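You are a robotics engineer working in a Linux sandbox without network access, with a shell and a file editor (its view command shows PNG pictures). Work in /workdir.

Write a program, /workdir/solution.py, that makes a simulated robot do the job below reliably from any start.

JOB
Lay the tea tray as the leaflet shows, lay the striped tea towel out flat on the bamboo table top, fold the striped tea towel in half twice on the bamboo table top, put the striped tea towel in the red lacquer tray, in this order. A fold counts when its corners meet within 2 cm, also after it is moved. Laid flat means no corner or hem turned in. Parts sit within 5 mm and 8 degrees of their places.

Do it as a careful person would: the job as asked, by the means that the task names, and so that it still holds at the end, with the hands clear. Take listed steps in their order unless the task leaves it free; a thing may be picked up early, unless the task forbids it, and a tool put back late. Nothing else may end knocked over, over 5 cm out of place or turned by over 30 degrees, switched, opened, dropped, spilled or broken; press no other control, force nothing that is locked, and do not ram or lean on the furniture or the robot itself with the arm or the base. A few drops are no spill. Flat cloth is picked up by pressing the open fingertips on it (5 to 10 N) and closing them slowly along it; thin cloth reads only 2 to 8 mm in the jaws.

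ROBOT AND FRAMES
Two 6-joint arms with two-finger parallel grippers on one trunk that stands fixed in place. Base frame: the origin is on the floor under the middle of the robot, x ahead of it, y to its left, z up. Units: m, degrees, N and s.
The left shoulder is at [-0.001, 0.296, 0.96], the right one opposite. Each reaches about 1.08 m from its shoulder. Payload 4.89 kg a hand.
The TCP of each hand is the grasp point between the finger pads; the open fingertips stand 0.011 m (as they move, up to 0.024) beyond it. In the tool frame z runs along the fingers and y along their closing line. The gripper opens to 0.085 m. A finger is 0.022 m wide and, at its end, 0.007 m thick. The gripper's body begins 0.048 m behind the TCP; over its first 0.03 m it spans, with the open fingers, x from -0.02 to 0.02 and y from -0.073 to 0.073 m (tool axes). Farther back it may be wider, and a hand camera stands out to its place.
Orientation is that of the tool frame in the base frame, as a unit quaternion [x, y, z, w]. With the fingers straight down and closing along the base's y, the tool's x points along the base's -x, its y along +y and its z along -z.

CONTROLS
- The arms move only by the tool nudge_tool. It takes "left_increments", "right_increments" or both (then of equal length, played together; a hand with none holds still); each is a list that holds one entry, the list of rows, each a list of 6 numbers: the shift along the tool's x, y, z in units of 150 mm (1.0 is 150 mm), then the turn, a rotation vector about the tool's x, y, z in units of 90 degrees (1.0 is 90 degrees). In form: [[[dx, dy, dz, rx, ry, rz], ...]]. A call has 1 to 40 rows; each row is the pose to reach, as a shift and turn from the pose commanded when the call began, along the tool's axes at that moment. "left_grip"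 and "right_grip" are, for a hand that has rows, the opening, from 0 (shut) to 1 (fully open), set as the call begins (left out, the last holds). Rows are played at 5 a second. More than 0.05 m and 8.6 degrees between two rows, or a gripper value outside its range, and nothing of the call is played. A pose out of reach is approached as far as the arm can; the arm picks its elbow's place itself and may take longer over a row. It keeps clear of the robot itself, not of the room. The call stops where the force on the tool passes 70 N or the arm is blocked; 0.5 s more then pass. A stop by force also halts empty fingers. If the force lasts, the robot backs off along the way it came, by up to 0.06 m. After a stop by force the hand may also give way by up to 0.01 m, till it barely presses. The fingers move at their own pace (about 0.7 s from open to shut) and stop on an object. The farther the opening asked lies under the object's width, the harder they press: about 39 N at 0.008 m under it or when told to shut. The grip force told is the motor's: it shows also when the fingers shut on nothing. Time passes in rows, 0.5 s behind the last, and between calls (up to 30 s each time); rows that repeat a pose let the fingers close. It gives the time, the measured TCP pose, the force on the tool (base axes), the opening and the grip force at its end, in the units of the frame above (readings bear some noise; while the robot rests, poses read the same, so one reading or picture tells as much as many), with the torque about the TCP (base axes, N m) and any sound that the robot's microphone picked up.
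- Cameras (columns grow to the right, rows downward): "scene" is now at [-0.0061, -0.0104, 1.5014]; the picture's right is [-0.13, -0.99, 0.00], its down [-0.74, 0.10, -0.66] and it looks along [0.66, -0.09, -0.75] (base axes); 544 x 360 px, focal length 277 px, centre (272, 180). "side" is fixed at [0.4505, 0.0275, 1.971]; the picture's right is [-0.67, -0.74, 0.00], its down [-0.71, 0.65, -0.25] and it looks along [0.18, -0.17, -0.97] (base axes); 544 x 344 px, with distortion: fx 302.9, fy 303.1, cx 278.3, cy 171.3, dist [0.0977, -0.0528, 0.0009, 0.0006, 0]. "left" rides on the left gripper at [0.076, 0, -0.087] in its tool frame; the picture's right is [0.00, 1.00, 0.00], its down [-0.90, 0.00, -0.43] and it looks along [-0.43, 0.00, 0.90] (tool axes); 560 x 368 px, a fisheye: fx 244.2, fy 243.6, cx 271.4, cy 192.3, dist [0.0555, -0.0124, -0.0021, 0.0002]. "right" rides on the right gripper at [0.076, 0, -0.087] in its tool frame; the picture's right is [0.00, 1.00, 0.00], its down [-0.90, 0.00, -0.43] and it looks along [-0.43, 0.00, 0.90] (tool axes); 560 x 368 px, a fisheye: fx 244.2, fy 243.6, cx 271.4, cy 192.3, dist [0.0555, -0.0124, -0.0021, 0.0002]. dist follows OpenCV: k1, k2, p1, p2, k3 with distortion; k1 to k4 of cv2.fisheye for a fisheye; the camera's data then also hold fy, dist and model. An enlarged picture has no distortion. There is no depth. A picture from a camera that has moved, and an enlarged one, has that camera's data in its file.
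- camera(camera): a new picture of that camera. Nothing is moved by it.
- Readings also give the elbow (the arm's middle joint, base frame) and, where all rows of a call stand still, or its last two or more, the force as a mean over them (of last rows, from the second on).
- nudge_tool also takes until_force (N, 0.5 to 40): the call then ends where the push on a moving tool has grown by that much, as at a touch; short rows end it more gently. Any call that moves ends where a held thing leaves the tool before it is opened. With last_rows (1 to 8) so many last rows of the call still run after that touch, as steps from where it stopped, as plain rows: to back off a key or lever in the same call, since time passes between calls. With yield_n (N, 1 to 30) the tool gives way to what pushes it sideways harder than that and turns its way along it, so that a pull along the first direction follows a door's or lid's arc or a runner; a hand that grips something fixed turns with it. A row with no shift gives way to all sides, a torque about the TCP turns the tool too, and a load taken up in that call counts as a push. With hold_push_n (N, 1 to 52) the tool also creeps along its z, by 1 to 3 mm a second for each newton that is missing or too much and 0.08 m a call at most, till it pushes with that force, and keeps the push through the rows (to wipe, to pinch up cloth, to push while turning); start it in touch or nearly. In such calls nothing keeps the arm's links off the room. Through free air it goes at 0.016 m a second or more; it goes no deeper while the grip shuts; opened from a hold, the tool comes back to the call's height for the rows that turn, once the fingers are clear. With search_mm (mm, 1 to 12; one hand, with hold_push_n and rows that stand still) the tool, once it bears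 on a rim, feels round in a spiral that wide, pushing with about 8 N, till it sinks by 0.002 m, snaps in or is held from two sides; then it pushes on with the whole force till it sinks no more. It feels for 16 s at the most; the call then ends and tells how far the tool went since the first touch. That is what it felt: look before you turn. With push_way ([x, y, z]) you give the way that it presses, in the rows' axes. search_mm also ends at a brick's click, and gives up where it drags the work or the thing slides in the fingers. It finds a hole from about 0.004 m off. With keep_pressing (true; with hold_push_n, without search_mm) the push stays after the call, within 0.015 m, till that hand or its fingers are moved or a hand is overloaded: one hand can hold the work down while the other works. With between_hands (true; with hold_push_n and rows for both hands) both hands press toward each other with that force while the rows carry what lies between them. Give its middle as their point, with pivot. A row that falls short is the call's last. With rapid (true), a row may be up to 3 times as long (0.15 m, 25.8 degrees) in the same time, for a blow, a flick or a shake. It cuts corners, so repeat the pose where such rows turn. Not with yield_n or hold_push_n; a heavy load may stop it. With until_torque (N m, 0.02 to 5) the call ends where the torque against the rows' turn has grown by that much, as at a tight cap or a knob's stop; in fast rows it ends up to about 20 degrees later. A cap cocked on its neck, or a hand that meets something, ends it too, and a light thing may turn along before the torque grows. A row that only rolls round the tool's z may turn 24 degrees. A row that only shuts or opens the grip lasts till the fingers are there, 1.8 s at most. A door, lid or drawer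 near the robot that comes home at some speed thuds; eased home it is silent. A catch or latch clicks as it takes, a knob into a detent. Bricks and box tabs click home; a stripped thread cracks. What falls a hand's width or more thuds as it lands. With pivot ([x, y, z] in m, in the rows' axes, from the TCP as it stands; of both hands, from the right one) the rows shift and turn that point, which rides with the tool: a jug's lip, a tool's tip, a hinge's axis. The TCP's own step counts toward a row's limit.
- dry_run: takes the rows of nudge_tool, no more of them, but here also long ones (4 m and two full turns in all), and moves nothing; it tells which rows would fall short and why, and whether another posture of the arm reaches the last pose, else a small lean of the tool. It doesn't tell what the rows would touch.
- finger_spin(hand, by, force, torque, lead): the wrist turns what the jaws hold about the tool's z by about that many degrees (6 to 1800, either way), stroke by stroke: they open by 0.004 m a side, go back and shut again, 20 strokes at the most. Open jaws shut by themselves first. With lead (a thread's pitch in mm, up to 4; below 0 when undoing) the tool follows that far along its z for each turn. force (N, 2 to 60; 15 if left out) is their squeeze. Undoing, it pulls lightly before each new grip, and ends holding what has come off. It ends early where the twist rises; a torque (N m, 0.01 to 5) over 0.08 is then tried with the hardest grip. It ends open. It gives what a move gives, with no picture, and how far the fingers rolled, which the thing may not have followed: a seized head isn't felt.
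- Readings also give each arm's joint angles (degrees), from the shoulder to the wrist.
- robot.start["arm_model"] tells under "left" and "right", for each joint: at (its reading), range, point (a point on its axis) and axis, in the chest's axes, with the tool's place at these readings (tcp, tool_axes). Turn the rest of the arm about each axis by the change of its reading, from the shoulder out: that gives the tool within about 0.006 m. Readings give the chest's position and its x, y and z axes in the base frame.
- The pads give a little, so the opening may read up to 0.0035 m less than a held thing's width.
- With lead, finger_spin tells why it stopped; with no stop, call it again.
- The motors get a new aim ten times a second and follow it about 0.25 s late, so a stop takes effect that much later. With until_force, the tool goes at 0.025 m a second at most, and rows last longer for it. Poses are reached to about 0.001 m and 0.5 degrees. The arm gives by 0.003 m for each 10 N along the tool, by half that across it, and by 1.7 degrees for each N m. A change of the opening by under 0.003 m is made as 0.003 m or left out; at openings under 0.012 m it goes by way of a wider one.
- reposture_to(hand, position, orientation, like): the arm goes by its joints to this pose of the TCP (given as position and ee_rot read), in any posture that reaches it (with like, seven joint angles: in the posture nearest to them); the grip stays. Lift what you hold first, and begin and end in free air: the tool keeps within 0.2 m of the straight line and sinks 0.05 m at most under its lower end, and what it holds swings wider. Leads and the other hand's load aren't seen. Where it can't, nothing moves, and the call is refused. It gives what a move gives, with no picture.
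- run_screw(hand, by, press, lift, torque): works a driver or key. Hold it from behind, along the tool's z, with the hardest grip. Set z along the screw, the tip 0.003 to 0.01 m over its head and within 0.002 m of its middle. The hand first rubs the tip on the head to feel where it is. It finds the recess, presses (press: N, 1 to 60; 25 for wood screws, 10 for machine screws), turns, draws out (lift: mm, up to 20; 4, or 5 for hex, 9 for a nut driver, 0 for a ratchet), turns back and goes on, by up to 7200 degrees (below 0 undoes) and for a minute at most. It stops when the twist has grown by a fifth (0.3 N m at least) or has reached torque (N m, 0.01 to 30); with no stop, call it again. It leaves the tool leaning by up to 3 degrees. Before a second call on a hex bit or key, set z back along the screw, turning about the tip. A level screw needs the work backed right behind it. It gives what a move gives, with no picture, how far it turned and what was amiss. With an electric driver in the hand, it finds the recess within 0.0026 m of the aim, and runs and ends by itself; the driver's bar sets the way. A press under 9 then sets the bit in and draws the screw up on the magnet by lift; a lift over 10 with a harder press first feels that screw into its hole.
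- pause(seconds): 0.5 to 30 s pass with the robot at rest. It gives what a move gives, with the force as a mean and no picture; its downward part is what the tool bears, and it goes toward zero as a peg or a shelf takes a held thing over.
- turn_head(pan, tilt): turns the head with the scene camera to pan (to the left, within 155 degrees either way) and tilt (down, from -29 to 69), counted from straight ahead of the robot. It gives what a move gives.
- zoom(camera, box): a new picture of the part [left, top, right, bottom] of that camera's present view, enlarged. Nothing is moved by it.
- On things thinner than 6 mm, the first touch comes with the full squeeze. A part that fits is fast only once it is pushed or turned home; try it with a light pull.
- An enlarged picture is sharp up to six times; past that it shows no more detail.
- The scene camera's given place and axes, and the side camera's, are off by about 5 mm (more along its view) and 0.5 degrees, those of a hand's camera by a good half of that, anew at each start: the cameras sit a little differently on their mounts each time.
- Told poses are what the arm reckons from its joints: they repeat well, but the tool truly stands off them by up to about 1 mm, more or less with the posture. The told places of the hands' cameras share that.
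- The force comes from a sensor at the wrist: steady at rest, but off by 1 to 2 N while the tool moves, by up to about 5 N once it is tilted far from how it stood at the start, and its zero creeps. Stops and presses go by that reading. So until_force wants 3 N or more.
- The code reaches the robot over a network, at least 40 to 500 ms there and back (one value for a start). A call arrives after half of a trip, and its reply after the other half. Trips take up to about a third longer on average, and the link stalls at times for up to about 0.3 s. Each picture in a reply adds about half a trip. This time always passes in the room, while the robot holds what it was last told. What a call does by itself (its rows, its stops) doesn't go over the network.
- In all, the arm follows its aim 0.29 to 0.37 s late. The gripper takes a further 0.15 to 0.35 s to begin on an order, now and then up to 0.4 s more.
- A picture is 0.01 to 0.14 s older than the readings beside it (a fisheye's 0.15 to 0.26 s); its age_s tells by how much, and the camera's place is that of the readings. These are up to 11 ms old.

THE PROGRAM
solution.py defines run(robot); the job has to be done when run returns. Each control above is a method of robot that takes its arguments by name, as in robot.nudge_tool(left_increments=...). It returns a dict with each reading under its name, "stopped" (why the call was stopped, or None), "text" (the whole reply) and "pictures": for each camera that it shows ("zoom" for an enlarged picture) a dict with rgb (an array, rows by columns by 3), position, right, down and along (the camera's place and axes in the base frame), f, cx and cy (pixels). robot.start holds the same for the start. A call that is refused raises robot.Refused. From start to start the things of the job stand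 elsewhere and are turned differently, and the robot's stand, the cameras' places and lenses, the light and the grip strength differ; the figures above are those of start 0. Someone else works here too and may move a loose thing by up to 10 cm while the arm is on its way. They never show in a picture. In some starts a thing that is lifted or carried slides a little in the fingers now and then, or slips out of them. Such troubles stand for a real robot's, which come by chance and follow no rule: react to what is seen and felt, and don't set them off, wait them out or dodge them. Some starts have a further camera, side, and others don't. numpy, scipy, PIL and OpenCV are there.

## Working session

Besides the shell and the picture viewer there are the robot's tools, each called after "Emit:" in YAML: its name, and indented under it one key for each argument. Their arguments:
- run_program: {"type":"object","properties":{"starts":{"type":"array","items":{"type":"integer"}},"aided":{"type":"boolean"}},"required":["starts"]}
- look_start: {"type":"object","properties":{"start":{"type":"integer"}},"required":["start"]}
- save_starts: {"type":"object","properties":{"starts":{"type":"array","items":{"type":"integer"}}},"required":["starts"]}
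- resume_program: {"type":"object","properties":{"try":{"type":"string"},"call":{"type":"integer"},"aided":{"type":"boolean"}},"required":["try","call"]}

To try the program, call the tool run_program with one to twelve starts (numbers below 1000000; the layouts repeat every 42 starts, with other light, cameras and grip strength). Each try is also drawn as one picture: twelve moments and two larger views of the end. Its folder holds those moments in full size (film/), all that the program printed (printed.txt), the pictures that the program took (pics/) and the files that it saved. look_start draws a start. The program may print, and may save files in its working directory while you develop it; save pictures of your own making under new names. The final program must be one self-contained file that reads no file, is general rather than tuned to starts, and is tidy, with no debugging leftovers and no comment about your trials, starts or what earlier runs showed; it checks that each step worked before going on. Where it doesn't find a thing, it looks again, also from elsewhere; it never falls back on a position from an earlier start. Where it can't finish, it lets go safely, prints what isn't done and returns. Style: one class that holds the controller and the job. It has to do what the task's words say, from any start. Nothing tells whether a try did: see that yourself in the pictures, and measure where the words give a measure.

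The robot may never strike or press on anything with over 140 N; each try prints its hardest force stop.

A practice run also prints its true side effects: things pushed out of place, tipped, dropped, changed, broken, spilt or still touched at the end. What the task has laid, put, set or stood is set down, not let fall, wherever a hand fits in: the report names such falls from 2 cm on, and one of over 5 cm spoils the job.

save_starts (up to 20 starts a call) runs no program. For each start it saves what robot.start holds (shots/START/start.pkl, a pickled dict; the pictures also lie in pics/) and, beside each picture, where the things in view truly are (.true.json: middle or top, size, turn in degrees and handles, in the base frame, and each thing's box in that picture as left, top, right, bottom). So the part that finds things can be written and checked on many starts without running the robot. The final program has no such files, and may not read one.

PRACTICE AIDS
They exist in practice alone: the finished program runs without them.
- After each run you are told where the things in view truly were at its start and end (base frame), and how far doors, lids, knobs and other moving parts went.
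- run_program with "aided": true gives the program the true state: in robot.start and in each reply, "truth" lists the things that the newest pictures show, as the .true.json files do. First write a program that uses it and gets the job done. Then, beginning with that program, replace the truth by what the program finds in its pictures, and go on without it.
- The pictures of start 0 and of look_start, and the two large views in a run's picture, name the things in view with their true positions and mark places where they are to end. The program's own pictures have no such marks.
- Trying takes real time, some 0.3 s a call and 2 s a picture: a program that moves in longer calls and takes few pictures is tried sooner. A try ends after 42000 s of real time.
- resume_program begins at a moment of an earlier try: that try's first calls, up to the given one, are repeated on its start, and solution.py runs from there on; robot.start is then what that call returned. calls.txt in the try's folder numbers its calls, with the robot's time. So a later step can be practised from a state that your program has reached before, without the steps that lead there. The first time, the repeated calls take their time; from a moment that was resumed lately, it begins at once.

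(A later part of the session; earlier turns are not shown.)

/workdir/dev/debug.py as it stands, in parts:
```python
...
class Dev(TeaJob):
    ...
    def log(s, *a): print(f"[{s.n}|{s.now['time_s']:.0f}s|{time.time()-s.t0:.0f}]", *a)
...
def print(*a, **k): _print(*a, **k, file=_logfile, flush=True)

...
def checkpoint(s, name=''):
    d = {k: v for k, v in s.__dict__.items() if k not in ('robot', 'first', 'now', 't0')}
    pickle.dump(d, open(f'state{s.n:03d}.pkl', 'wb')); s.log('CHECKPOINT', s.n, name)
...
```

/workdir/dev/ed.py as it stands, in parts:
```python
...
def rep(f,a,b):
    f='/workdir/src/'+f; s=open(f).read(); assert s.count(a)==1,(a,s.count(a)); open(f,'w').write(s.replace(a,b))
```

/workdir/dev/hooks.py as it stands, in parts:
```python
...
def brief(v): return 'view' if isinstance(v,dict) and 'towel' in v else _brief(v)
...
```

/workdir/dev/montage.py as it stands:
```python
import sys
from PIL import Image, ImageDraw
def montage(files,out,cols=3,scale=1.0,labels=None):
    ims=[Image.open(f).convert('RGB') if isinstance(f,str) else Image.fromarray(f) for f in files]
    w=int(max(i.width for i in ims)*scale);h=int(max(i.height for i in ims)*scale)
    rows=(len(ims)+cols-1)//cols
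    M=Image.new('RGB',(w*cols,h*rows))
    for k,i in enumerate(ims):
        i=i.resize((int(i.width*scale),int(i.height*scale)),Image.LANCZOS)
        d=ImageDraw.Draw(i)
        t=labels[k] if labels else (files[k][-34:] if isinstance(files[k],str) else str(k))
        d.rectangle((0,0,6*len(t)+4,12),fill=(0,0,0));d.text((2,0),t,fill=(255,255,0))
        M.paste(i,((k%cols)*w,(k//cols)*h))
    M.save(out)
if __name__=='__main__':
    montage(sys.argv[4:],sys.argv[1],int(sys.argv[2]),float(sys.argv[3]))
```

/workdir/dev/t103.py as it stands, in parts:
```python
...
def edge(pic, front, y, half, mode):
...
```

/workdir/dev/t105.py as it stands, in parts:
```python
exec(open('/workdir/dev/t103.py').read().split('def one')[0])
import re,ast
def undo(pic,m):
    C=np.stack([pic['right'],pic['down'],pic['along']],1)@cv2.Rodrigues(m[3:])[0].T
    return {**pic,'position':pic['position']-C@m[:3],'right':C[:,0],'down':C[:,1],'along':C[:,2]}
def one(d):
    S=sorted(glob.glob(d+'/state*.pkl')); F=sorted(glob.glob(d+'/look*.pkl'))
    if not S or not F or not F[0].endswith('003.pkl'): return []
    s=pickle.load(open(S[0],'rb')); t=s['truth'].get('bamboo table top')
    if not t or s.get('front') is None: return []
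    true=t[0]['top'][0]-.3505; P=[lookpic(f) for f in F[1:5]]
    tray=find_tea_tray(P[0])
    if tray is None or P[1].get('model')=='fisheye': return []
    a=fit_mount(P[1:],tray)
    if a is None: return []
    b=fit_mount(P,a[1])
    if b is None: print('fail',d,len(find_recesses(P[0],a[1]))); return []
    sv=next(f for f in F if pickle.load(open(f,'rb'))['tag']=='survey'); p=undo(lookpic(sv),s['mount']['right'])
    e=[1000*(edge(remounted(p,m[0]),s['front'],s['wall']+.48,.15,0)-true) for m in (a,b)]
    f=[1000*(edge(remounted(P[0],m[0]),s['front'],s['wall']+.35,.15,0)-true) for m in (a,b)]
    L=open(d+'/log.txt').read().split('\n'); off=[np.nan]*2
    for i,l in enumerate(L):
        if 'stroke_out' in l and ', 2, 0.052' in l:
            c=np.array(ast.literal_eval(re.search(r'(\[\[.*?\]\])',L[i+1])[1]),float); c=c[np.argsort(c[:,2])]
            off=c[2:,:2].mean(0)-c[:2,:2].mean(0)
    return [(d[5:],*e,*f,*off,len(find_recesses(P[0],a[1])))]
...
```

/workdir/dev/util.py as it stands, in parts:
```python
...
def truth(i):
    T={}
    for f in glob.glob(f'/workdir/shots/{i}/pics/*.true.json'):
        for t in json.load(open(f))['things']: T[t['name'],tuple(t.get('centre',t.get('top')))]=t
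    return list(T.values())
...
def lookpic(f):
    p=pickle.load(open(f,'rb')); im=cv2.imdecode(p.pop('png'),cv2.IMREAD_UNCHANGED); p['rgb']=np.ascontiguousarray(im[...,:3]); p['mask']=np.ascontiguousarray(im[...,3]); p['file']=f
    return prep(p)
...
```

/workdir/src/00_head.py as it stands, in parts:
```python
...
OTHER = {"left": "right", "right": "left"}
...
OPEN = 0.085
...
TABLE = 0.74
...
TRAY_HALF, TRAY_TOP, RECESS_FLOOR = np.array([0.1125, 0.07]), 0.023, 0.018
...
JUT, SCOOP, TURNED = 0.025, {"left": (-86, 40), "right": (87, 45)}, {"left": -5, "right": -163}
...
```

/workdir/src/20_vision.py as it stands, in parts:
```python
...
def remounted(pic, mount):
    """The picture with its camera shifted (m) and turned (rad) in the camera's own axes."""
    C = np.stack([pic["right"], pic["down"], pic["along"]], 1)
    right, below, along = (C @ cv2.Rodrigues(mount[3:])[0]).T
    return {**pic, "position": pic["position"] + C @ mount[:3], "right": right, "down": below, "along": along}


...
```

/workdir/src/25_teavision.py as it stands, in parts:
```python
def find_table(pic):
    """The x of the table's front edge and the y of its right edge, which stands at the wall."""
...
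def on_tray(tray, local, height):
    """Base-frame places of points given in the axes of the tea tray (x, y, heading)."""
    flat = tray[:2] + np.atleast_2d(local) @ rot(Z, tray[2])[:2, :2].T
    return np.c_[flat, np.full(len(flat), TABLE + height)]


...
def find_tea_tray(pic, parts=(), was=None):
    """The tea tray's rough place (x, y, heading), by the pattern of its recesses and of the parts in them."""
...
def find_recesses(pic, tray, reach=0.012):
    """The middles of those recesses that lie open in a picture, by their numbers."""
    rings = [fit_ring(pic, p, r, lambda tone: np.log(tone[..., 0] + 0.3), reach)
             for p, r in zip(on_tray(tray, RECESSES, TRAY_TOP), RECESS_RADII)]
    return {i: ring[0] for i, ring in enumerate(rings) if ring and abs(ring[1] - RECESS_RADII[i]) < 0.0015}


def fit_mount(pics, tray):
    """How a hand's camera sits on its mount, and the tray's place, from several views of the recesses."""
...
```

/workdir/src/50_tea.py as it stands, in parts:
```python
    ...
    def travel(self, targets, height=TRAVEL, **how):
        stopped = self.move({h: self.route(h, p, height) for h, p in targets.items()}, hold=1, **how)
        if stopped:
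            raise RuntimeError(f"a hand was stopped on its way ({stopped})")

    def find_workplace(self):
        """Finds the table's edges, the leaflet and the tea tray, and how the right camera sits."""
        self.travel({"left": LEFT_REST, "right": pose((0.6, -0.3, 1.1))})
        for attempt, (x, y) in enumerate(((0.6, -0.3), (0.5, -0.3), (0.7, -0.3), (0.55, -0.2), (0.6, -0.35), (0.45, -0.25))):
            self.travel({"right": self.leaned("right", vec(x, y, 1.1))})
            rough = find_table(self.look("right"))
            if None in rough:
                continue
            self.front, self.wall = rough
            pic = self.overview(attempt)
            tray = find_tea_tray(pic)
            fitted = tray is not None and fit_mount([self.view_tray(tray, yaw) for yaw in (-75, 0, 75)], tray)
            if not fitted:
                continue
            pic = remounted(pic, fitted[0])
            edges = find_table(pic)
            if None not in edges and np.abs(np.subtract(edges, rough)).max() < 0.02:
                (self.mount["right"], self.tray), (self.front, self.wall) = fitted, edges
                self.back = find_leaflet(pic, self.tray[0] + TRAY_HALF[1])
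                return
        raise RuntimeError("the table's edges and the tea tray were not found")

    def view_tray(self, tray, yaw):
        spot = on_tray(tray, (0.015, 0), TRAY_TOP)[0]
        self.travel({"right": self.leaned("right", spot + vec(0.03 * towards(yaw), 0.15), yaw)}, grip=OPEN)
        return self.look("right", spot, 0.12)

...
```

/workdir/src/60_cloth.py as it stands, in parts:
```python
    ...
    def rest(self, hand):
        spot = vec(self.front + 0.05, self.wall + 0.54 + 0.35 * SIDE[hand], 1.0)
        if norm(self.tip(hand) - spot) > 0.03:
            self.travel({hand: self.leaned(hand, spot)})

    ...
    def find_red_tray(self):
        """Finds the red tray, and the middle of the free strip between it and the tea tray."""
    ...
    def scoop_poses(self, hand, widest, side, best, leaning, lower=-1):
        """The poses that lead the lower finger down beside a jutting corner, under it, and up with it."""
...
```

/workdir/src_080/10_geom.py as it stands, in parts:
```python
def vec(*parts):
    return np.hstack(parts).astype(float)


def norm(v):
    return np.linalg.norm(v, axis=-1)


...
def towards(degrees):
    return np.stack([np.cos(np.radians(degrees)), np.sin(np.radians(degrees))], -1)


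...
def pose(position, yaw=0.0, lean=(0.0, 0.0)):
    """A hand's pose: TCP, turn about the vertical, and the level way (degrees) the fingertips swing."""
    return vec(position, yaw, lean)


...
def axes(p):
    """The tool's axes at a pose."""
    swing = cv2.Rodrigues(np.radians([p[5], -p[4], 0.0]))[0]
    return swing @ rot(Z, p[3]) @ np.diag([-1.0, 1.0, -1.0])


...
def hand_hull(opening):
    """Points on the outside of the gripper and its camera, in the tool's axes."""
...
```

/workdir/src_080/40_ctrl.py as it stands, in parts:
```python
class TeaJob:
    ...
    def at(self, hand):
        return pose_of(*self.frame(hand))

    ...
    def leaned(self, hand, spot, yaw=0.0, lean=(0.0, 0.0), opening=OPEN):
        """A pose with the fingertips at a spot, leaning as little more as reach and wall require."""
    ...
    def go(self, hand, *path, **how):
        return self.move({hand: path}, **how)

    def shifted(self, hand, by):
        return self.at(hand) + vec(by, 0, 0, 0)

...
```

```bash
cd /workdir && cat > dev/t106.py <<'EOF'
exec(open('/workdir/dev/t105.py').read().split('def one')[0].replace("exec(open('/workdir/dev/t103.py').read().split('","") if 0 else open('/workdir/dev/t103.py').read().split('def one')[0])
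def undo(pic,m):
    C=np.stack([pic['right'],pic['down'],pic['along']],1)@cv2.Rodrigues(m[3:])[0].T
    return {**pic,'position':pic['position']-C@m[:3],'right':C[:,0],'down':C[:,1],'along':C[:,2]}
def one(d):
    S=sorted(glob.glob(d+'/state*.pkl')); F=sorted(glob.glob(d+'/look*.pkl'))
    s=pickle.load(open(S[0],'rb')); t=s['truth'].get('bamboo table top')
    true=t[0]['top'][0]-.3505; P=[lookpic(f) for f in F]
    m=s['mount']['right']; hi,lo,sv=[undo(p,m) for p in P[-3:]]; cal=P[-6:-3]; ov=P[-7]
    tray=find_tea_tray(ov); out=[]
    tt=[v for k,v in s['truth'].items() if 'tray' in k and 'red' not in k][0][0]
    c=np.array(tt.get('centre',tt.get('top')))
    for pics in (cal,cal+[hi],cal+[lo],cal+[hi,lo],[cal[0],cal[2],hi],[cal[0],cal[2],hi,lo]):
        b=fit_mount(pics,tray)
        if b is None: out.append([np.nan]*5); continue
        out.append([1000*(edge(remounted(sv,b[0]),s['front'],s['wall']+.48,.15,0)-true),1000*(find_table(remounted(ov,b[0]))[0]-true),1000*b[0][2],*(1000*(b[1][:2]-c[:2]))])
    return d[5:],np.array(out),[len(find_recesses(p,tray)) for p in (hi,lo)]
R=Pool(8).map(one,sorted(glob.glob('runs/090_start*')))
for k,name in enumerate(['survey edge','front','mount z','tray x','tray y']):
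    print(name)
    for d,o,n in R: print('  ',d,o[:,k].round(1),n if k==0 else '')
    A=np.array([o[:,k] for d,o,n in R]); print('  mean',np.nanmean(A,0).round(2),'sd',np.nanstd(A,0).round(2))
EOF
python3 dev/t106.py
```

```text
survey edge
   090_start300 [-4.5 -2.  -2.  -2.  -2.5 -2. ] [4, 4]
   090_start33 [1.  1.  1.5 1.5 1.  1.5] [4, 4]
   090_start339 [2.5 2.  2.  2.  2.  2. ] [4, 4]
   090_start342 [-0.5 -0.   1.5  1.  -0.   1. ] [4, 4]
   090_start378 [-4.  -2.5 -2.  -2.  -2.5 -2. ] [4, 4]
   090_start380 [-4.5 -1.5 -2.  -1.5 -1.5 -1. ] [4, 4]
   090_start405 [2.  1.  2.  1.5 1.  1.5] [4, 4]
   090_start479 [-3.  -0.5 -0.  -0.  -0.5 -0. ] [4, 4]
   090_start520 [1.5 1.5 1.  2.  1.5 2. ] [4, 4]
   090_start531 [2.5 1.  2.  1.  0.5 1.5] [4, 4]
   090_start551 [-2.5 -1.  -1.  -0.5 -1.  -0.5] [4, 4]
   090_start86 [2.5 2.5 3.5 3.  2.5 3. ] [4, 4]
  mean [-0.58  0.12  0.54  0.5   0.04  0.58] sd [2.8  1.56 1.81 1.61 1.6  1.58]
front
   090_start300 [-2.5 -2.5 -2.5 -0.5 -2.5 -0.5] 
   090_start33 [1.5 3.5 3.5 3.5 3.5 3.5] 
   090_start339 [1.5 1.5 1.5 1.5 1.5 1.5] 
   090_start342 [-0.5 -0.5  1.5  1.5 -0.5  1.5] 
   090_start378 [-4.5 -2.5 -2.5 -2.5 -2.5 -2.5] 
   090_start380 [-2.5 -0.5 -0.5 -0.5 -0.5 -0.5] 
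   090_start405 [-0.5 -0.5 -0.5 -0.5 -0.5 -0.5] 
   090_start479 [-2.5 -0.5 -0.5 -0.5 -0.5 -0.5] 
   090_start520 [1.5 1.5 1.5 1.5 1.5 1.5] 
   090_start531 [3.5 1.5 1.5 1.5 1.5 1.5] 
   090_start551 [-0.5  1.5  1.5  1.5  1.5  1.5] 
   090_start86 [3.5 3.5 3.5 3.5 3.5 3.5] 
  mean [-0.17  0.5   0.67  0.83  0.5   0.83] sd [2.43 1.91 1.91 1.7  1.91 1.7 ]
mount z
   090_start300 [1.7 1.  1.5 1.4 0.8 1.5] 
   090_start33 [-2.  -2.1 -1.7 -1.7 -2.3 -1.7] 
   090_start339 [-4.2 -4.1 -3.7 -3.7 -4.2 -3.6] 
   090_start342 [-2.4 -2.7 -2.2 -2.1 -2.9 -1.9] 
   090_start378 [ 0.4 -0.1  0.6  0.6 -0.   0.8] 
   090_start380 [1.1 0.2 1.4 1.1 0.2 1.3] 
   090_start405 [-1.7 -1.6 -1.2 -1.2 -1.9 -1.2] 
   090_start479 [-1.  -1.6 -1.2 -1.2 -1.7 -1.2] 
   090_start520 [-2.7 -2.8 -1.9 -2.2 -2.6 -2. ] 
   090_start531 [0.6 0.9 1.3 1.4 0.8 1.4] 
   090_start551 [-6.  -6.4 -5.5 -5.6 -6.3 -5.4] 
   090_start86 [2.8 2.8 3.3 3.4 2.9 3.5] 
  mean [-1.1  -1.37 -0.78 -0.82 -1.44 -0.71] sd [2.46 2.42 2.38 2.39 2.4  2.39]
tray x
   090_start300 [107.4 107.4 107.4 107.4 107.4 107.4] 
   090_start33 [29.6 29.6 29.6 29.6 29.5 29.6] 
   090_start339 [1.4 1.4 1.4 1.4 1.3 1.4] 
   090_start342 [108.8 108.8 108.8 108.8 108.8 108.9] 
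   090_start378 [146.7 146.7 146.8 146.8 146.8 146.8] 
   090_start380 [-1.3 -1.4 -1.3 -1.4 -1.4 -1.4] 
   090_start405 [69.3 69.3 69.3 69.3 69.2 69.3] 
   090_start479 [40.4 40.3 40.4 40.4 40.4 40.4] 
   090_start520 [75.6 75.6 75.6 75.5 75.5 75.5] 
   090_start531 [68.9 68.9 68.9 69.  68.9 69. ] 
   090_start551 [51.6 51.5 51.6 51.6 51.5 51.6] 
   090_start86 [1.4 1.4 1.4 1.4 1.4 1.5] 
  mean [58.31 58.29 58.32 58.31 58.27 58.32] sd [45.23 45.22 45.23 45.23 45.23 45.24]
tray y
   090_start300 [-610.4 -610.4 -610.4 -610.5 -610.3 -610.4] 
   090_start33 [-604.3 -604.3 -604.4 -604.4 -604.2 -604.3] 
   090_start339 [-0.5 -0.5 -0.5 -0.6 -0.4 -0.6] 
   090_start342 [-612.3 -612.3 -612.4 -612.4 -612.2 -612.5] 
   090_start378 [-617.  -616.9 -617.1 -617.1 -616.9 -617.1] 
   090_start380 [-0.   0.  -0.2 -0.2  0.  -0.2] 
   090_start405 [-638.1 -638.1 -638.1 -638.1 -638.  -638.1] 
   090_start479 [-633.3 -633.2 -633.3 -633.3 -633.2 -633.3] 
   090_start520 [-634.5 -634.5 -634.5 -634.5 -634.4 -634.5] 
   090_start531 [-638.5 -638.5 -638.6 -638.6 -638.5 -638.6] 
   090_start551 [-613.7 -613.6 -613.8 -613.8 -613.6 -613.8] 
   090_start86 [-2.7 -2.7 -2.8 -2.8 -2.7 -2.8] 
  mean [-467.1  -467.08 -467.17 -467.18 -467.04 -467.19] sd [269.29 269.3  269.27 269.27 269.29 269.27]
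```

```bash
cd /workdir && cat runs/089_start33/log.txt | cut -c1-260 | head -80; cat dev/e36.py; cat dev/blobs.py; cat dev/hooks.py; cat dev/debug.py
```

```text
[258|590s|2] TOWEL check2 [[279, 575, 1], [272, 577, 3], [282, 582, 4], [281, 580, 6]] 0.26 0.764 [0.0, 0.0853]
[258|590s|2] SHEET True ([151.0, 181.0, 145.0, 180.0], 0.0014, [2.0, 7.0, 2.0, 3.0]) area 1.028
[258|590s|2] CHECKPOINT 258 
[264|608s|51] STOP stopped in row 11 (left hand): the held thing left the tool; the commanded pose is now the measured one
[268|616s|57] TOWEL check2 [[89, 517, 1], [87, 510, 3], [83, 520, 4], [84, 519, 6]] 0.26 0.765 [0.0853, 0.0853]
[268|616s|57] SHEET True ([180.0, 152.0, 180.0, 146.0], 0.0013, [4.0, 2.0, 7.0, 1.0]) area 1.032
[268|616s|57] CHECKPOINT 268 
[274|633s|93] STOP stopped in row 12 (left hand): the held thing left the tool; the commanded pose is now the measured one
[278|642s|99] TOWEL check2 [[-15, 520, -9], [-20, 513, -2], [-24, 524, -4], [-24, 522, -1]] 0.26 0.764 [0.0853, 0.0853]
[278|642s|99] SHEET True ([172.0, 152.0, 172.0, 147.0], 0.0016, [3.0, 2.0, 9.0, 2.0]) area 0.986
[278|642s|99] CHECKPOINT 278 
[288|665s|130] TOWEL check2 [[-15, 520, -9], [-20, 513, -2], [-24, 524, -4], [-24, 522, -1]] 0.26 0.764 [0.0853, 0.0853]
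[288|665s|130] SHEET True ([172.0, 152.0, 172.0, 147.0], 0.0014, [3.0, 2.0, 8.0, 1.0]) area 0.985
[288|665s|130] CHECKPOINT 288 
[290|667s|132] find_red_tray [] -> [[0.7063, 0.1706], -9.2461]
[293|677s|142] SHORT left [0.4452, -0.0763, 0.7429, 45.0, 28.2843, -28.2843] [0.4389, -0.0715, 0.7476, 45.4549, 28.3037, -27.0402] [] [ 39.  46. 124. 209.  87.  85.]
[294|678s|147] STOP stopped in row 5 (left hand): the force on the tool passed its limit at 77 N (the readings are from after the stop); the commanded pose is now the measured one
[294|678s|147] SHORT left [0.4452, -0.1073, 0.7429, 45.0, 28.2843, -28.2843] [0.4415, -0.0887, 0.7438, 45.3611, 27.758, -26.7481] [] [ 40.  46. 122. 206.  88.  86.]
[300|688s|174] JAWS 4 [0.004, 0.0853]
[301|688s|176] TOWEL jaws [[-12, 514, 20], [-15, 508, 19], [-17, 516, 29], [-18, 516, 31]] 0.25 0.771 [0.004, 0.0853]
[301|688s|176]    tips [[-6.0, 502.0, 8.0], [50.0, 190.0, 261.0]] [[0.8, -3.3, 5.8], [-0.7, 0.0, 0.1]]
[302|688s|177] TOWEL faces [[-12, 514, 20], [-15, 508, 19], [-17, 516, 29], [-18, 516, 31]] 0.25 0.771 [0.004, 0.0853]
[302|688s|177]    tips [[-6.0, 502.0, 8.0], [50.0, 190.0, 261.0]] [[0.8, -3.3, 5.8], [-0.7, 0.0, 0.1]]
[305|699s|232] TOWEL carry [[341, 818, 31], [335, 822, 30], [341, 825, 40], [341, 826, 42]] 0.25 0.782 [0.004, 0.0853]
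[306|699s|234] TOWEL laid [[341, 818, 31], [335, 822, 30], [341, 825, 40], [341, 826, 42]] 0.25 0.782 [0.004, 0.0853]
[306|699s|234]    tips [[328.0, 815.0, 18.0], [50.0, 190.0, 261.0]] [[-1.6, -0.7, 0.8], [-0.2, 0.1, -0.9]]
[311|712s|258] TOWEL check2 [[353, 827, 5], [347, 832, 8], [356, 835, 10], [352, 837, 11]] 0.26 0.768 [0.022, 0.0853]
[311|712s|258] SHEET True ([150.0, 183.0, 145.0, 183.0], 0.0017, [2.0, 9.0, 2.0, 3.0]) area 1.039
[311|712s|258] CHECKPOINT 311 
[311|712s|258] settle_in_tray [] -> None
[311|712s|258] put_in_tray [[[0.5831000208854675, -0.1906999945640564], [0.7343000173568726, -0.1851000040769577], [0.7196999788284302, -0.004900000058114529], [0.5745999813079834, -0.010999999940395355]]] -> None
[311|712s|258] MEET end [8, 10, 12, 10, 8, 5]
[311|712s|258] END
trace('sits')
def parts(s,tag): s.log(tag,[(t['centre'],t['tilt']) for n in ('clay teapot','teapot lid','small tea cup') for t in s.truth.get(n,[])])
def holding(s,layers=1):
    if layers>1: s.log('JAWS',layers,[s.opening(h) for h in HANDS]); peek(s,'jaws',['left'],.06)
    return TeaJob.holding(s,layers)
Dev.holding=holding
def run(robot):
    global S
    try:
        if robot.start['time_s']>1: s=S=resumed(robot)
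        else: s=S=Dev(robot); s.find_workplace()
        if robot.start['time_s']>400: s.put_in_tray(s.folded(QUARTERED[::-1], blunt=(0.013, 0.016, 0.013, 0.013))); s.meet=meet(s,'end')
        else: s.lay_tea_tray(); parts(s,'LAID')
        s.log('END')
    except Exception: print(traceback.format_exc())
# usage: blobs.py RUN_START:call ...   appends BLOBS keyed by robot time; unaided runs get a state made from the truth
import sys,pickle,base64,zlib,glob,json,os,numpy as np
out={}
for spec in sys.argv[1:]:
    r,n=spec.split(':'); k=r.split('_')[1]; d='/workdir/runs/'+r.replace('_','_start')
    st=pickle.load(open(f'/workdir/shots/{k}/start.pkl','rb'))
    for p in st['pictures'].values(): p['rgb']=p['rgb']*0
    t=[float(l.split()[1]) for l in open(d+'/calls.txt') if l.split()[0]==n][0]
    fs=[f for f in sorted(glob.glob(d+'/state*.pkl')) if int(f[-7:-4])<=int(n)]
    if fs: state=pickle.load(open(fs[-1],'rb')); state['n']=int(n)
    else:
        T={t['name']:t for f in glob.glob(f'/workdir/shots/{k}/pics/*.true.json') for t in json.load(open(f))['things']}
        top=T['bamboo table top']['top']; red=T['red lacquer tray']; front,wall=top[0]-.349,top[1]-.468
        tray=np.array([top[0]-.05,top[1]-.315,90.]); turn=red['yaw']+90
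        state=dict(n=int(n),front=front,wall=wall,back=tray[0]+.15,tray=tray,red_tray=(np.array(red['centre'][:2]),turn),
                   lane=(tray[1]+.1125+red['centre'][1]-abs(np.sin(np.radians(turn)))*.1225-np.cos(np.radians(turn))*.1075)/2)
        print(state)
    out[t]=base64.b64encode(zlib.compress(pickle.dumps((st,state)))).decode()
open('/workdir/solution.py','a').write('\nBLOBS=%r\n'%out)
V={}; LIMIT=4800
trace('lower_part','take_part','set_part_down','locate','inspect_tray','hang_taut','take_ends','lay_doubled','take_short_edge','take_edge','draw_over_edge','lay_flat','stroke_out','take_outermost','put_leaflet_back','put_towel_down','put_in_tray','settle_in_tray','find_red_tray','lay_tea_tray')
_brief=brief
def brief(v): return 'view' if isinstance(v,dict) and 'towel' in v else _brief(v)
def carry(s,*a,**k):
    try: TeaJob.carry(s,*a,**k)
    finally: s.snap('carry')
def pinch(s,p,*a,**k):
    n=s.n
    try: TeaJob.pinch(s,p,*a,**k)
    finally: s.log('pinch',brief(p),'retry' if s.n-n>5+5*k.get('layered',0) else '',[s.opening(h) for h in p])
    if 'layered' in k or 'force' in k: peek(s,'pinched',list(p),.06)
def slip_off(s,hands,by):
    peek(s,'laid',hands,.09); TeaJob.slip_off(s,hands,by)
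def survey(s,*a):
    old,s.tag=s.tag,'survey'; v=TeaJob.survey(s,*a); s.tag=old; return v
Dev.carry=carry; Dev.pinch=pinch; Dev.survey=survey; Dev.slip_off=slip_off; _lies=lies_as
def lies_as(view,size,*tol,**k):
    r=fit_sheet(view); ok=_lies(view,size,*tol,**k); S.cloth('check%d'%round(np.log2(TOWEL.prod()/size.prod())))
    S.log('SHEET',ok is not None,r and (np.round(1000*norm(r[0]-np.roll(r[0],-1,0))).tolist(),brief(r[1]),np.round(1000*norm(outline(view)[0]-r[0][:,None]).min(1)).tolist()),'area %.3f'%(view['towel'].sum()*VIEW_STEP**2/size.prod())); checkpoint(S)
    if time.time()-S.t0>LIMIT and size.prod()>.1: raise KeyError('time')
    return ok
def peek(s,tag,hands=('right',),r=.07):
    old,s.tag=s.tag,tag
    for h in hands: s.look(h,s.tip(h),r)
    s.tag=old; s.cloth(tag); s.log('   tips',[np.round(1000*(s.tip(h)-(s.front,s.wall,TABLE))).tolist() for h in HANDS],[s.now[h+'_force'] for h in HANDS])
def meet(s,tag):
    c=np.array(s.truth['striped tea towel'][0]['own_corners']); d=norm(c[:,None]-c)[np.triu_indices(4,1)]
    s.log('MEET',tag,np.round(1000*d).astype(int).tolist())
def scoop(s,c,w,**k):
    try: return TeaJob.scoop(s,c,w,**k)
    finally: peek(s,'faces',list(c),.06)
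Dev.scoop=scoop


import time, pickle, traceback
np.set_printoptions(precision=4, suppress=True, linewidth=200)
class Dev(TeaJob):
    def __init__(s, robot):
        s.t0 = time.time(); s.n = 0; s.truth = {}; s.tag = ''
        s.note(robot.start)
        super().__init__(robot)
    def note(s, r):
        names = {t['name'] for t in r.get('truth', [])}
        for n in names: s.truth[n] = [t for t in r['truth'] if t['name'] == n]
    def call(s, name, **kw):
        r = super().call(name, **kw); s.n += 1; s.note(r)
        if r.get('stopped') and 'as much as was asked' not in r['stopped']: s.log('STOP', r['stopped'])
        for k in r:
            if 'sound' in k or 'heard' in k or 'short' in k: s.log(k, r[k])
        return r
    def log(s, *a): print(f"[{s.n}|{s.now['time_s']:.0f}s|{time.time()-s.t0:.0f}]", *a)
    def look(s, hand, *a, **k): return s.keep(super().look(hand, *a, **k), hand)
    def look_ahead(self, at, radius):
        """An enlarged picture of a spot from the head's camera."""
        wide = self.first["pictures"]["scene"]
        size = np.array(wide["rgb"].shape[1::-1])
        half = wide["f"] * radius / norm(at - wide["position"])
        middle = np.clip(project(wide, at), half, size - half)
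        pic = self.call("zoom", camera="scene", box=[int(v) for v in vec(middle - half, middle + half)])["pictures"]["zoom"]
        ahead = [b for h in HANDS for b in self.arm_blocks(h) if ((b - pic["position"]) @ pic["along"]).min() > 0.02]
        pic["mask"] = unhidden(pic, ahead)
        pic["tone"] = (pic["rgb"].astype(np.float32) + 1) / wood_colour(pic["rgb"], pic["mask"])
        return self.keep(pic,'scene')

    def gap(s):
        B=[np.vstack([arm_balls(s.arm[h],s.joints(h)),np.c_[s.frame(h)[0]+hand_hull(s.opening(h))@s.frame(h)[1].T,np.zeros(len(hand_hull(0)))]]) for h in HANDS]
        return (norm(B[0][:,None,:3]-B[1][None,:,:3])-B[0][:,3:]-B[1][:,3]).min()
    def play(s, rows, grip=None, **o):
        r=super().play(rows,grip,**o)
        for h,p in rows.items():
            e=norm(s.at(h)[:3]-p[-1][:3])
            if e>.008 and not o: s.log('SHORT',h,brief(p[-1]),brief(s.at(h)),[(k,v) for k,v in s.now.items() if 'reach' in k],s.joints(h).round())
        if s.gap()<.015: s.log('GAP',s.gap())
        return r
    def cloth(s,tag):
        t=s.truth.get('striped tea towel')
        if t: s.log('TOWEL',tag,np.round((np.array(t[0]['own_corners'])-(s.front,s.wall,TABLE))*1000).astype(int).tolist(),t[0]['lies_open'],t[0]['top_z'],[s.opening(h) for h in HANDS])
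    def snap(s,tag,z=.82):
        old,s.tag=s.tag,'snap'; s.look_ahead(vec(s.front+.17,s.wall+.5,z),.36); s.tag=old; s.cloth(tag)
    def keep(s, pic, hand):
        d = {k: v for k, v in pic.items() if k not in ('tone','rgb','mask')}
        d.update(png=cv2.imencode('.png',np.dstack([pic['rgb'],pic['mask']]))[1], truth=dict(s.truth), hand=hand, tag=s.tag, now={k:v for k,v in s.now.items() if k not in('pictures','truth')})
        pickle.dump(d, open(f'look{s.n:03d}.pkl', 'wb'))
        return pic

def brief(v):
    if isinstance(v, dict): return 'pic' if 'rgb' in v else {k: brief(x) for k, x in v.items()}
    if isinstance(v, np.ndarray): return v.round(4).tolist() if v.size <= 12 else f'arr{v.shape}'
    if isinstance(v, (list, tuple)): return [brief(x) for x in v[:8]]
    if isinstance(v, (float, np.floating)): return round(float(v), 4)
    if isinstance(v, np.bool_): return bool(v)
    return v
def trace(*names):
    for name in names:
        def wrapit(name=name):
            f = getattr(TeaJob, name)
            def g(s, *a, **k):
                old, s.tag = s.tag, name
                r = f(s, *a, **k); s.tag = old
                s.log(name, brief(a), '->', brief(r)); return r
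            setattr(Dev, name, g)
        wrapit()
def tracef(*names):
    for name in names:
        def wrapit(name=name):
            f = globals()[name]
            def g(*a, **k):
                r = f(*a, **k); print('   ', name, brief(a), '->', brief(r)); return r
            globals()[name] = g
        wrapit()
_logfile = open('log.txt', 'w')
_print = print
def print(*a, **k): _print(*a, **k, file=_logfile, flush=True)

import base64, zlib, types
def checkpoint(s, name=''):
    d = {k: v for k, v in s.__dict__.items() if k not in ('robot', 'first', 'now', 't0')}
    pickle.dump(d, open(f'state{s.n:03d}.pkl', 'wb')); s.log('CHECKPOINT', s.n, name)
def resumed(robot):
    blob = BLOBS[min(BLOBS, key=lambda t: abs(t - robot.start['time_s']))] if 'BLOBS' in globals() else BLOB
    first, state = pickle.loads(zlib.decompress(base64.b64decode(blob)))
    s = Dev(types.SimpleNamespace(start=first)); s.robot = robot; s.__dict__.update(state)
    s.call('pause', seconds=0.5)
    return s
```

```bash
cd /workdir && sed -n 290,302p runs/089_start33/calls.txt | cut -c1-300; ls runs/089_start33 runs/089_start33/pics | head -60; cat runs/089_start33/printed.txt; grep -h -B1 -A1 "SHORT left.*45.0, 28" runs/0[6-8]*/log.txt | cut -c1-220 | head -40; grep -l "SHORT left.*45.0, 28" runs/0[6-8]*/log.txt
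```

```text
290 667.4 s zoom
291 671.3 s nudge_tool
292 674.7 s nudge_tool
293 676.7 s nudge_tool
294 678.3 s nudge_tool
295 679.8 s nudge_tool
296 681.6 s nudge_tool
297 683.2 s nudge_tool
298 684.8 s nudge_tool
299 686.2 s nudge_tool
300 687.8 s nudge_tool
301 687.9 s zoom
302 688.1 s zoom
runs/089_start33:
calls.txt
film
film.png
log.txt
look258.pkl
look268.pkl
look278.pkl
look288.pkl
look290.pkl
look301.pkl
look302.pkl
look305.pkl
look306.pkl
look311.pkl
pics
printed.txt
solution.py
state258.pkl
state268.pkl
state278.pkl
state288.pkl
state311.pkl

runs/089_start33/pics:
302_zoom.json
302_zoom.png
305_zoom.json
305_zoom.png
315_zoom.json
315_zoom.png
326_zoom.json
326_zoom.png
337_zoom.json
337_zoom.png
339_zoom.json
339_zoom.png
351_zoom.json
351_zoom.png
352_zoom.json
352_zoom.png
355_zoom.json
355_zoom.png
356_zoom.json
356_zoom.png
361_zoom.json
361_zoom.png
[290|667s|132] find_red_tray [] -> [[0.7063, 0.1706], -9.2461]
[293|677s|142] SHORT left [0.4452, -0.0763, 0.7429, 45.0, 28.2843, -28.2843] [0.4389, -0.0715, 0.7476, 45.4549, 28.3037, -27.0402] [] [ 39.  46. 124. 209.  87.  85.]
[294|678s|147] STOP stopped in row 5 (left hand): the force on the tool passed its limit at 77 N (the readings are from after the stop); the commanded pose is now the measured one
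[294|678s|147] SHORT left [0.4452, -0.1073, 0.7429, 45.0, 28.2843, -28.2843] [0.4415, -0.0887, 0.7438, 45.3611, 27.758, -26.7481] [] [ 40.  46. 122. 206.  88.  86.]
[300|688s|174] JAWS 4 [0.004, 0.0853]
runs/089_start33/log.txt
```

```bash
cd /workdir && cat > dev/t107.py <<'EOF'
exec(open('/workdir/dev/util.py').read())
s=pickle.load(open('runs/089_start33/state288.pkl','rb')); print(s['front'],s['truth']['bamboo table top'])
for p in (vec(0.4452, -0.0763, 0.7429, 45.0, 28.2843, -28.2843),vec(0.4389, -0.0715, 0.7476, 45.4549, 28.3037, -27.0402),vec(0.4415, -0.0887, 0.7438, 45.3611, 27.758, -26.7481)):
    h=p[:3]+hand_hull(OPEN)@axes(p).T; k=(h[:,2]<TABLE+.02)&(h[:,0]>s['front']-.012)
    print(p); print(np.c_[((h[k]-(s['front'],0,TABLE))*1000).round(1),(hand_hull(OPEN)[k]*1000).round(1)])
EOF
python3 dev/t107.py; python3 - <<'EOF'
import pickle
for n in (290,301):
    p=pickle.load(open(f'/workdir/runs/089_start33/look{n}.pkl','rb')); print({k:v for k,v in p['now'].items() if k.startswith('left')})
EOF
grep -n "^\[29[0-9]\|^\[30[0-9]" runs/088_start33/log.txt | cut -c1-250 | head -20
```

```text
0.43700000000000006 [{'name': 'bamboo table top', 'top': [0.784, -0.12, 0.74], 'size': [0.93, 0.69], 'yaw': -90.0}]
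[  0.4452  -0.0763   0.7429  45.      28.2843 -28.2843]
[[ -2.  -50.6 -33.  -11.   42.5  11.1]
 [ -9.8 -58.3 -33.    0.   42.5  11.1]
 [ -5.8 -46.8 -37.5 -11.   49.5  11.1]
 [ -7.  -44.4 -23.5 -11.8  42.5  -1.2]]
[  0.4389  -0.0715   0.7476  45.4549  28.3037 -27.0402]
[[ -8.7 -45.3 -27.8 -11.   42.5  11.1]]
[  0.4415  -0.0887   0.7438  45.3611  27.758  -26.7481]
[[ -6.4 -62.2 -31.3 -11.   42.5  11.1]
 [-10.2 -58.4 -35.7 -11.   49.5  11.1]
 [-11.3 -56.3 -21.7 -11.8  42.5  -1.2]]
{'left_position': [0.4861, 0.3016, 1.0109], 'left_ee_rot': [0.0, 1.0, -0.001, -0.002], 'left_force': [-0.2, -0.6, -0.3], 'left_wrist_torque': [0.09, -0.02, 0.0], 'left_gripper_width': 0.0853, 'left_gripper_force': 0.0, 'left_joint angles': [-2.2, -6.5, 0.0, 115.7, 109.0, 89.9, -2.2], 'left_elbow': [0.012, 0.411, 1.3821]}
{'left_position': [0.4202, -0.0757, 0.7666], 'left_ee_rot': [-0.357, 0.868, -0.321, 0.13], 'left_force': [0.8, -3.3, 5.8], 'left_mean force': [0.08, -2.61, 5.05], 'left_wrist_torque': [0.15, -0.03, 0.11], 'left_gripper_width': 0.004, 'left_gripper_force': 39.8, 'left_joint angles': [39.9, 43.0, 0.0, 126.5, 209.8, 86.3, 86.0], 'left_elbow': [0.278, 0.2291, 1.271], "left joints allow a turn about the tool's z of": [260.0, -90.0]}
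14:[290|663s|154] TOWEL jaws [[-14, 502, -10], [-9, 484, 2], [-18, 504, -10], [-16, 491, 1]] 0.26 0.765 [0.0015, 0.0853]
15:[290|663s|154]    tips [[-6.0, 505.0, 5.0], [51.0, 189.0, 263.0]] [[-0.1, -1.8, 0.8], [-0.9, -0.2, -0.5]]
16:[292|667s|163] TOWEL faces [[-15, 502, -10], [-10, 484, 3], [-19, 503, -11], [-21, 496, -4]] 0.26 0.765 [0.0848, 0.0853]
17:[292|667s|163]    tips [[13.0, 510.0, 27.0], [51.0, 189.0, 263.0]] [[-2.0, -3.5, 1.0], [-1.0, 0.0, -0.2]]
18:[295|674s|167] TOWEL check2 [[-15, 502, -10], [-10, 484, 3], [-19, 503, -11], [-21, 496, -4]] 0.26 0.765 [0.0848, 0.0853]
19:[295|674s|167] SHEET True ([173.0, 153.0, 173.0, 146.0], 0.0014, [3.0, 2.0, 9.0, 4.0]) area 0.995
20:[295|674s|167] CHECKPOINT 295 
21:[305|698s|207] TOWEL check2 [[-13, 516, -8], [-8, 498, 3], [-16, 519, -9], [-18, 511, -3]] 0.26 0.764 [0.0848, 0.0853]
22:[305|698s|207] SHEET True ([173.0, 153.0, 173.0, 146.0], 0.0018, [3.0, 2.0, 9.0, 3.0]) area 0.990
23:[305|698s|207] CHECKPOINT 305 
24:[307|700s|209] find_red_tray [] -> [[0.7063, 0.1706], -9.2726]
```

```bash
cd /workdir && cat dev/ed.py && python3 - <<'EOF'
exec(open('dev/ed.py').read())
rep('src/50_tea.py','''            fitted = tray is not None and fit_mount([self.view_tray(tray, yaw) for yaw in (-75, 0, 75)], tray)
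''','''            views = ((0, 0.35), (-75, 0.15), (0, 0.15), (75, 0.15))
            fitted = tray is not None and fit_mount([self.view_tray(tray, *view) for view in views], tray)
''')
rep('src/50_tea.py','''    def view_tray(self, tray, yaw):
        spot = on_tray(tray, (0.015, 0), TRAY_TOP)[0]
        self.travel({"right": self.leaned("right", spot + vec(0.03 * towards(yaw), 0.15), yaw)}, grip=OPEN)''','''    def view_tray(self, tray, yaw, height=0.15):
        spot = on_tray(tray, (0.015, 0), TRAY_TOP)[0]
        self.travel({"right": self.leaned("right", spot + vec(0.03 * towards(yaw), height), yaw)}, grip=OPEN)''')
EOF
cat > dev/e38.py <<'EOF'
def run(robot):
    global S
    try:
        s=S=Dev(robot); s.find_workplace(); checkpoint(s); s.find_red_tray(); s.rest('right')
        s.log('FRONT',round(1000*(s.front-s.truth['bamboo table top'][0]['top'][0]+.35),1))
        for name,h,w,how in (('tray','left',OPEN,(s.lane+.07,-45,40,1)),('foldL','left',.066,(s.lane+.18,*SCOOP['left'])),('foldR','right',.066,(s.lane-.11,*SCOOP['right']))):
            s.rest(OTHER[h]); P=s.scoop_poses(h,w,*how); out=[]
            s.travel({h:P[0]-pose(.006*X)},TABLE+.1,grip=w)
            for k in (1,2,3):
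                p=P[k]-pose(.006*X)
                r=s.go(h,p,speed=.025,hold=2,until_force=6); f=s.now[h+'_force']; a=s.at(h)
                if r: out.append(('stop',k,f)); break
                r=s.go(h,p+pose(.02*X),speed=.004,until_force=3.5)
                out.append((k,round(1000*(s.at(h)-P[k])[0],1),round(1000*norm((a-p)[:3]),1),bool(r),s.now[h+'_force']))
                s.go(h,p,speed=.02,hold=1)
            s.log('CLEAR',name,brief(P[1][3:]),out)
            s.go(h,s.shifted(h,-.01*X),P[0]-pose(.016*X),speed=.03); s.rest(h)
        s.log('END')
    except Exception: print(traceback.format_exc())
EOF
sh dev/mk.sh dev/e38.py
```

```text
def sub(f,a,b,new):
    f='/workdir/src/'+f; s=open(f).read(); i=s.index(a); j=s.index(b,i) if b else len(s); open(f,'w').write(s[:i]+new+s[j:])
def rep(f,a,b):
    f='/workdir/src/'+f; s=open(f).read(); assert s.count(a)==1,(a,s.count(a)); open(f,'w').write(s.replace(a,b))Traceback (most recent call last):
  File "<stdin>", line 2, in <module>
  File "<string>", line 4, in rep
FileNotFoundError: [Errno 2] No such file or directory: '/workdir/src/src/50_tea.py'
```

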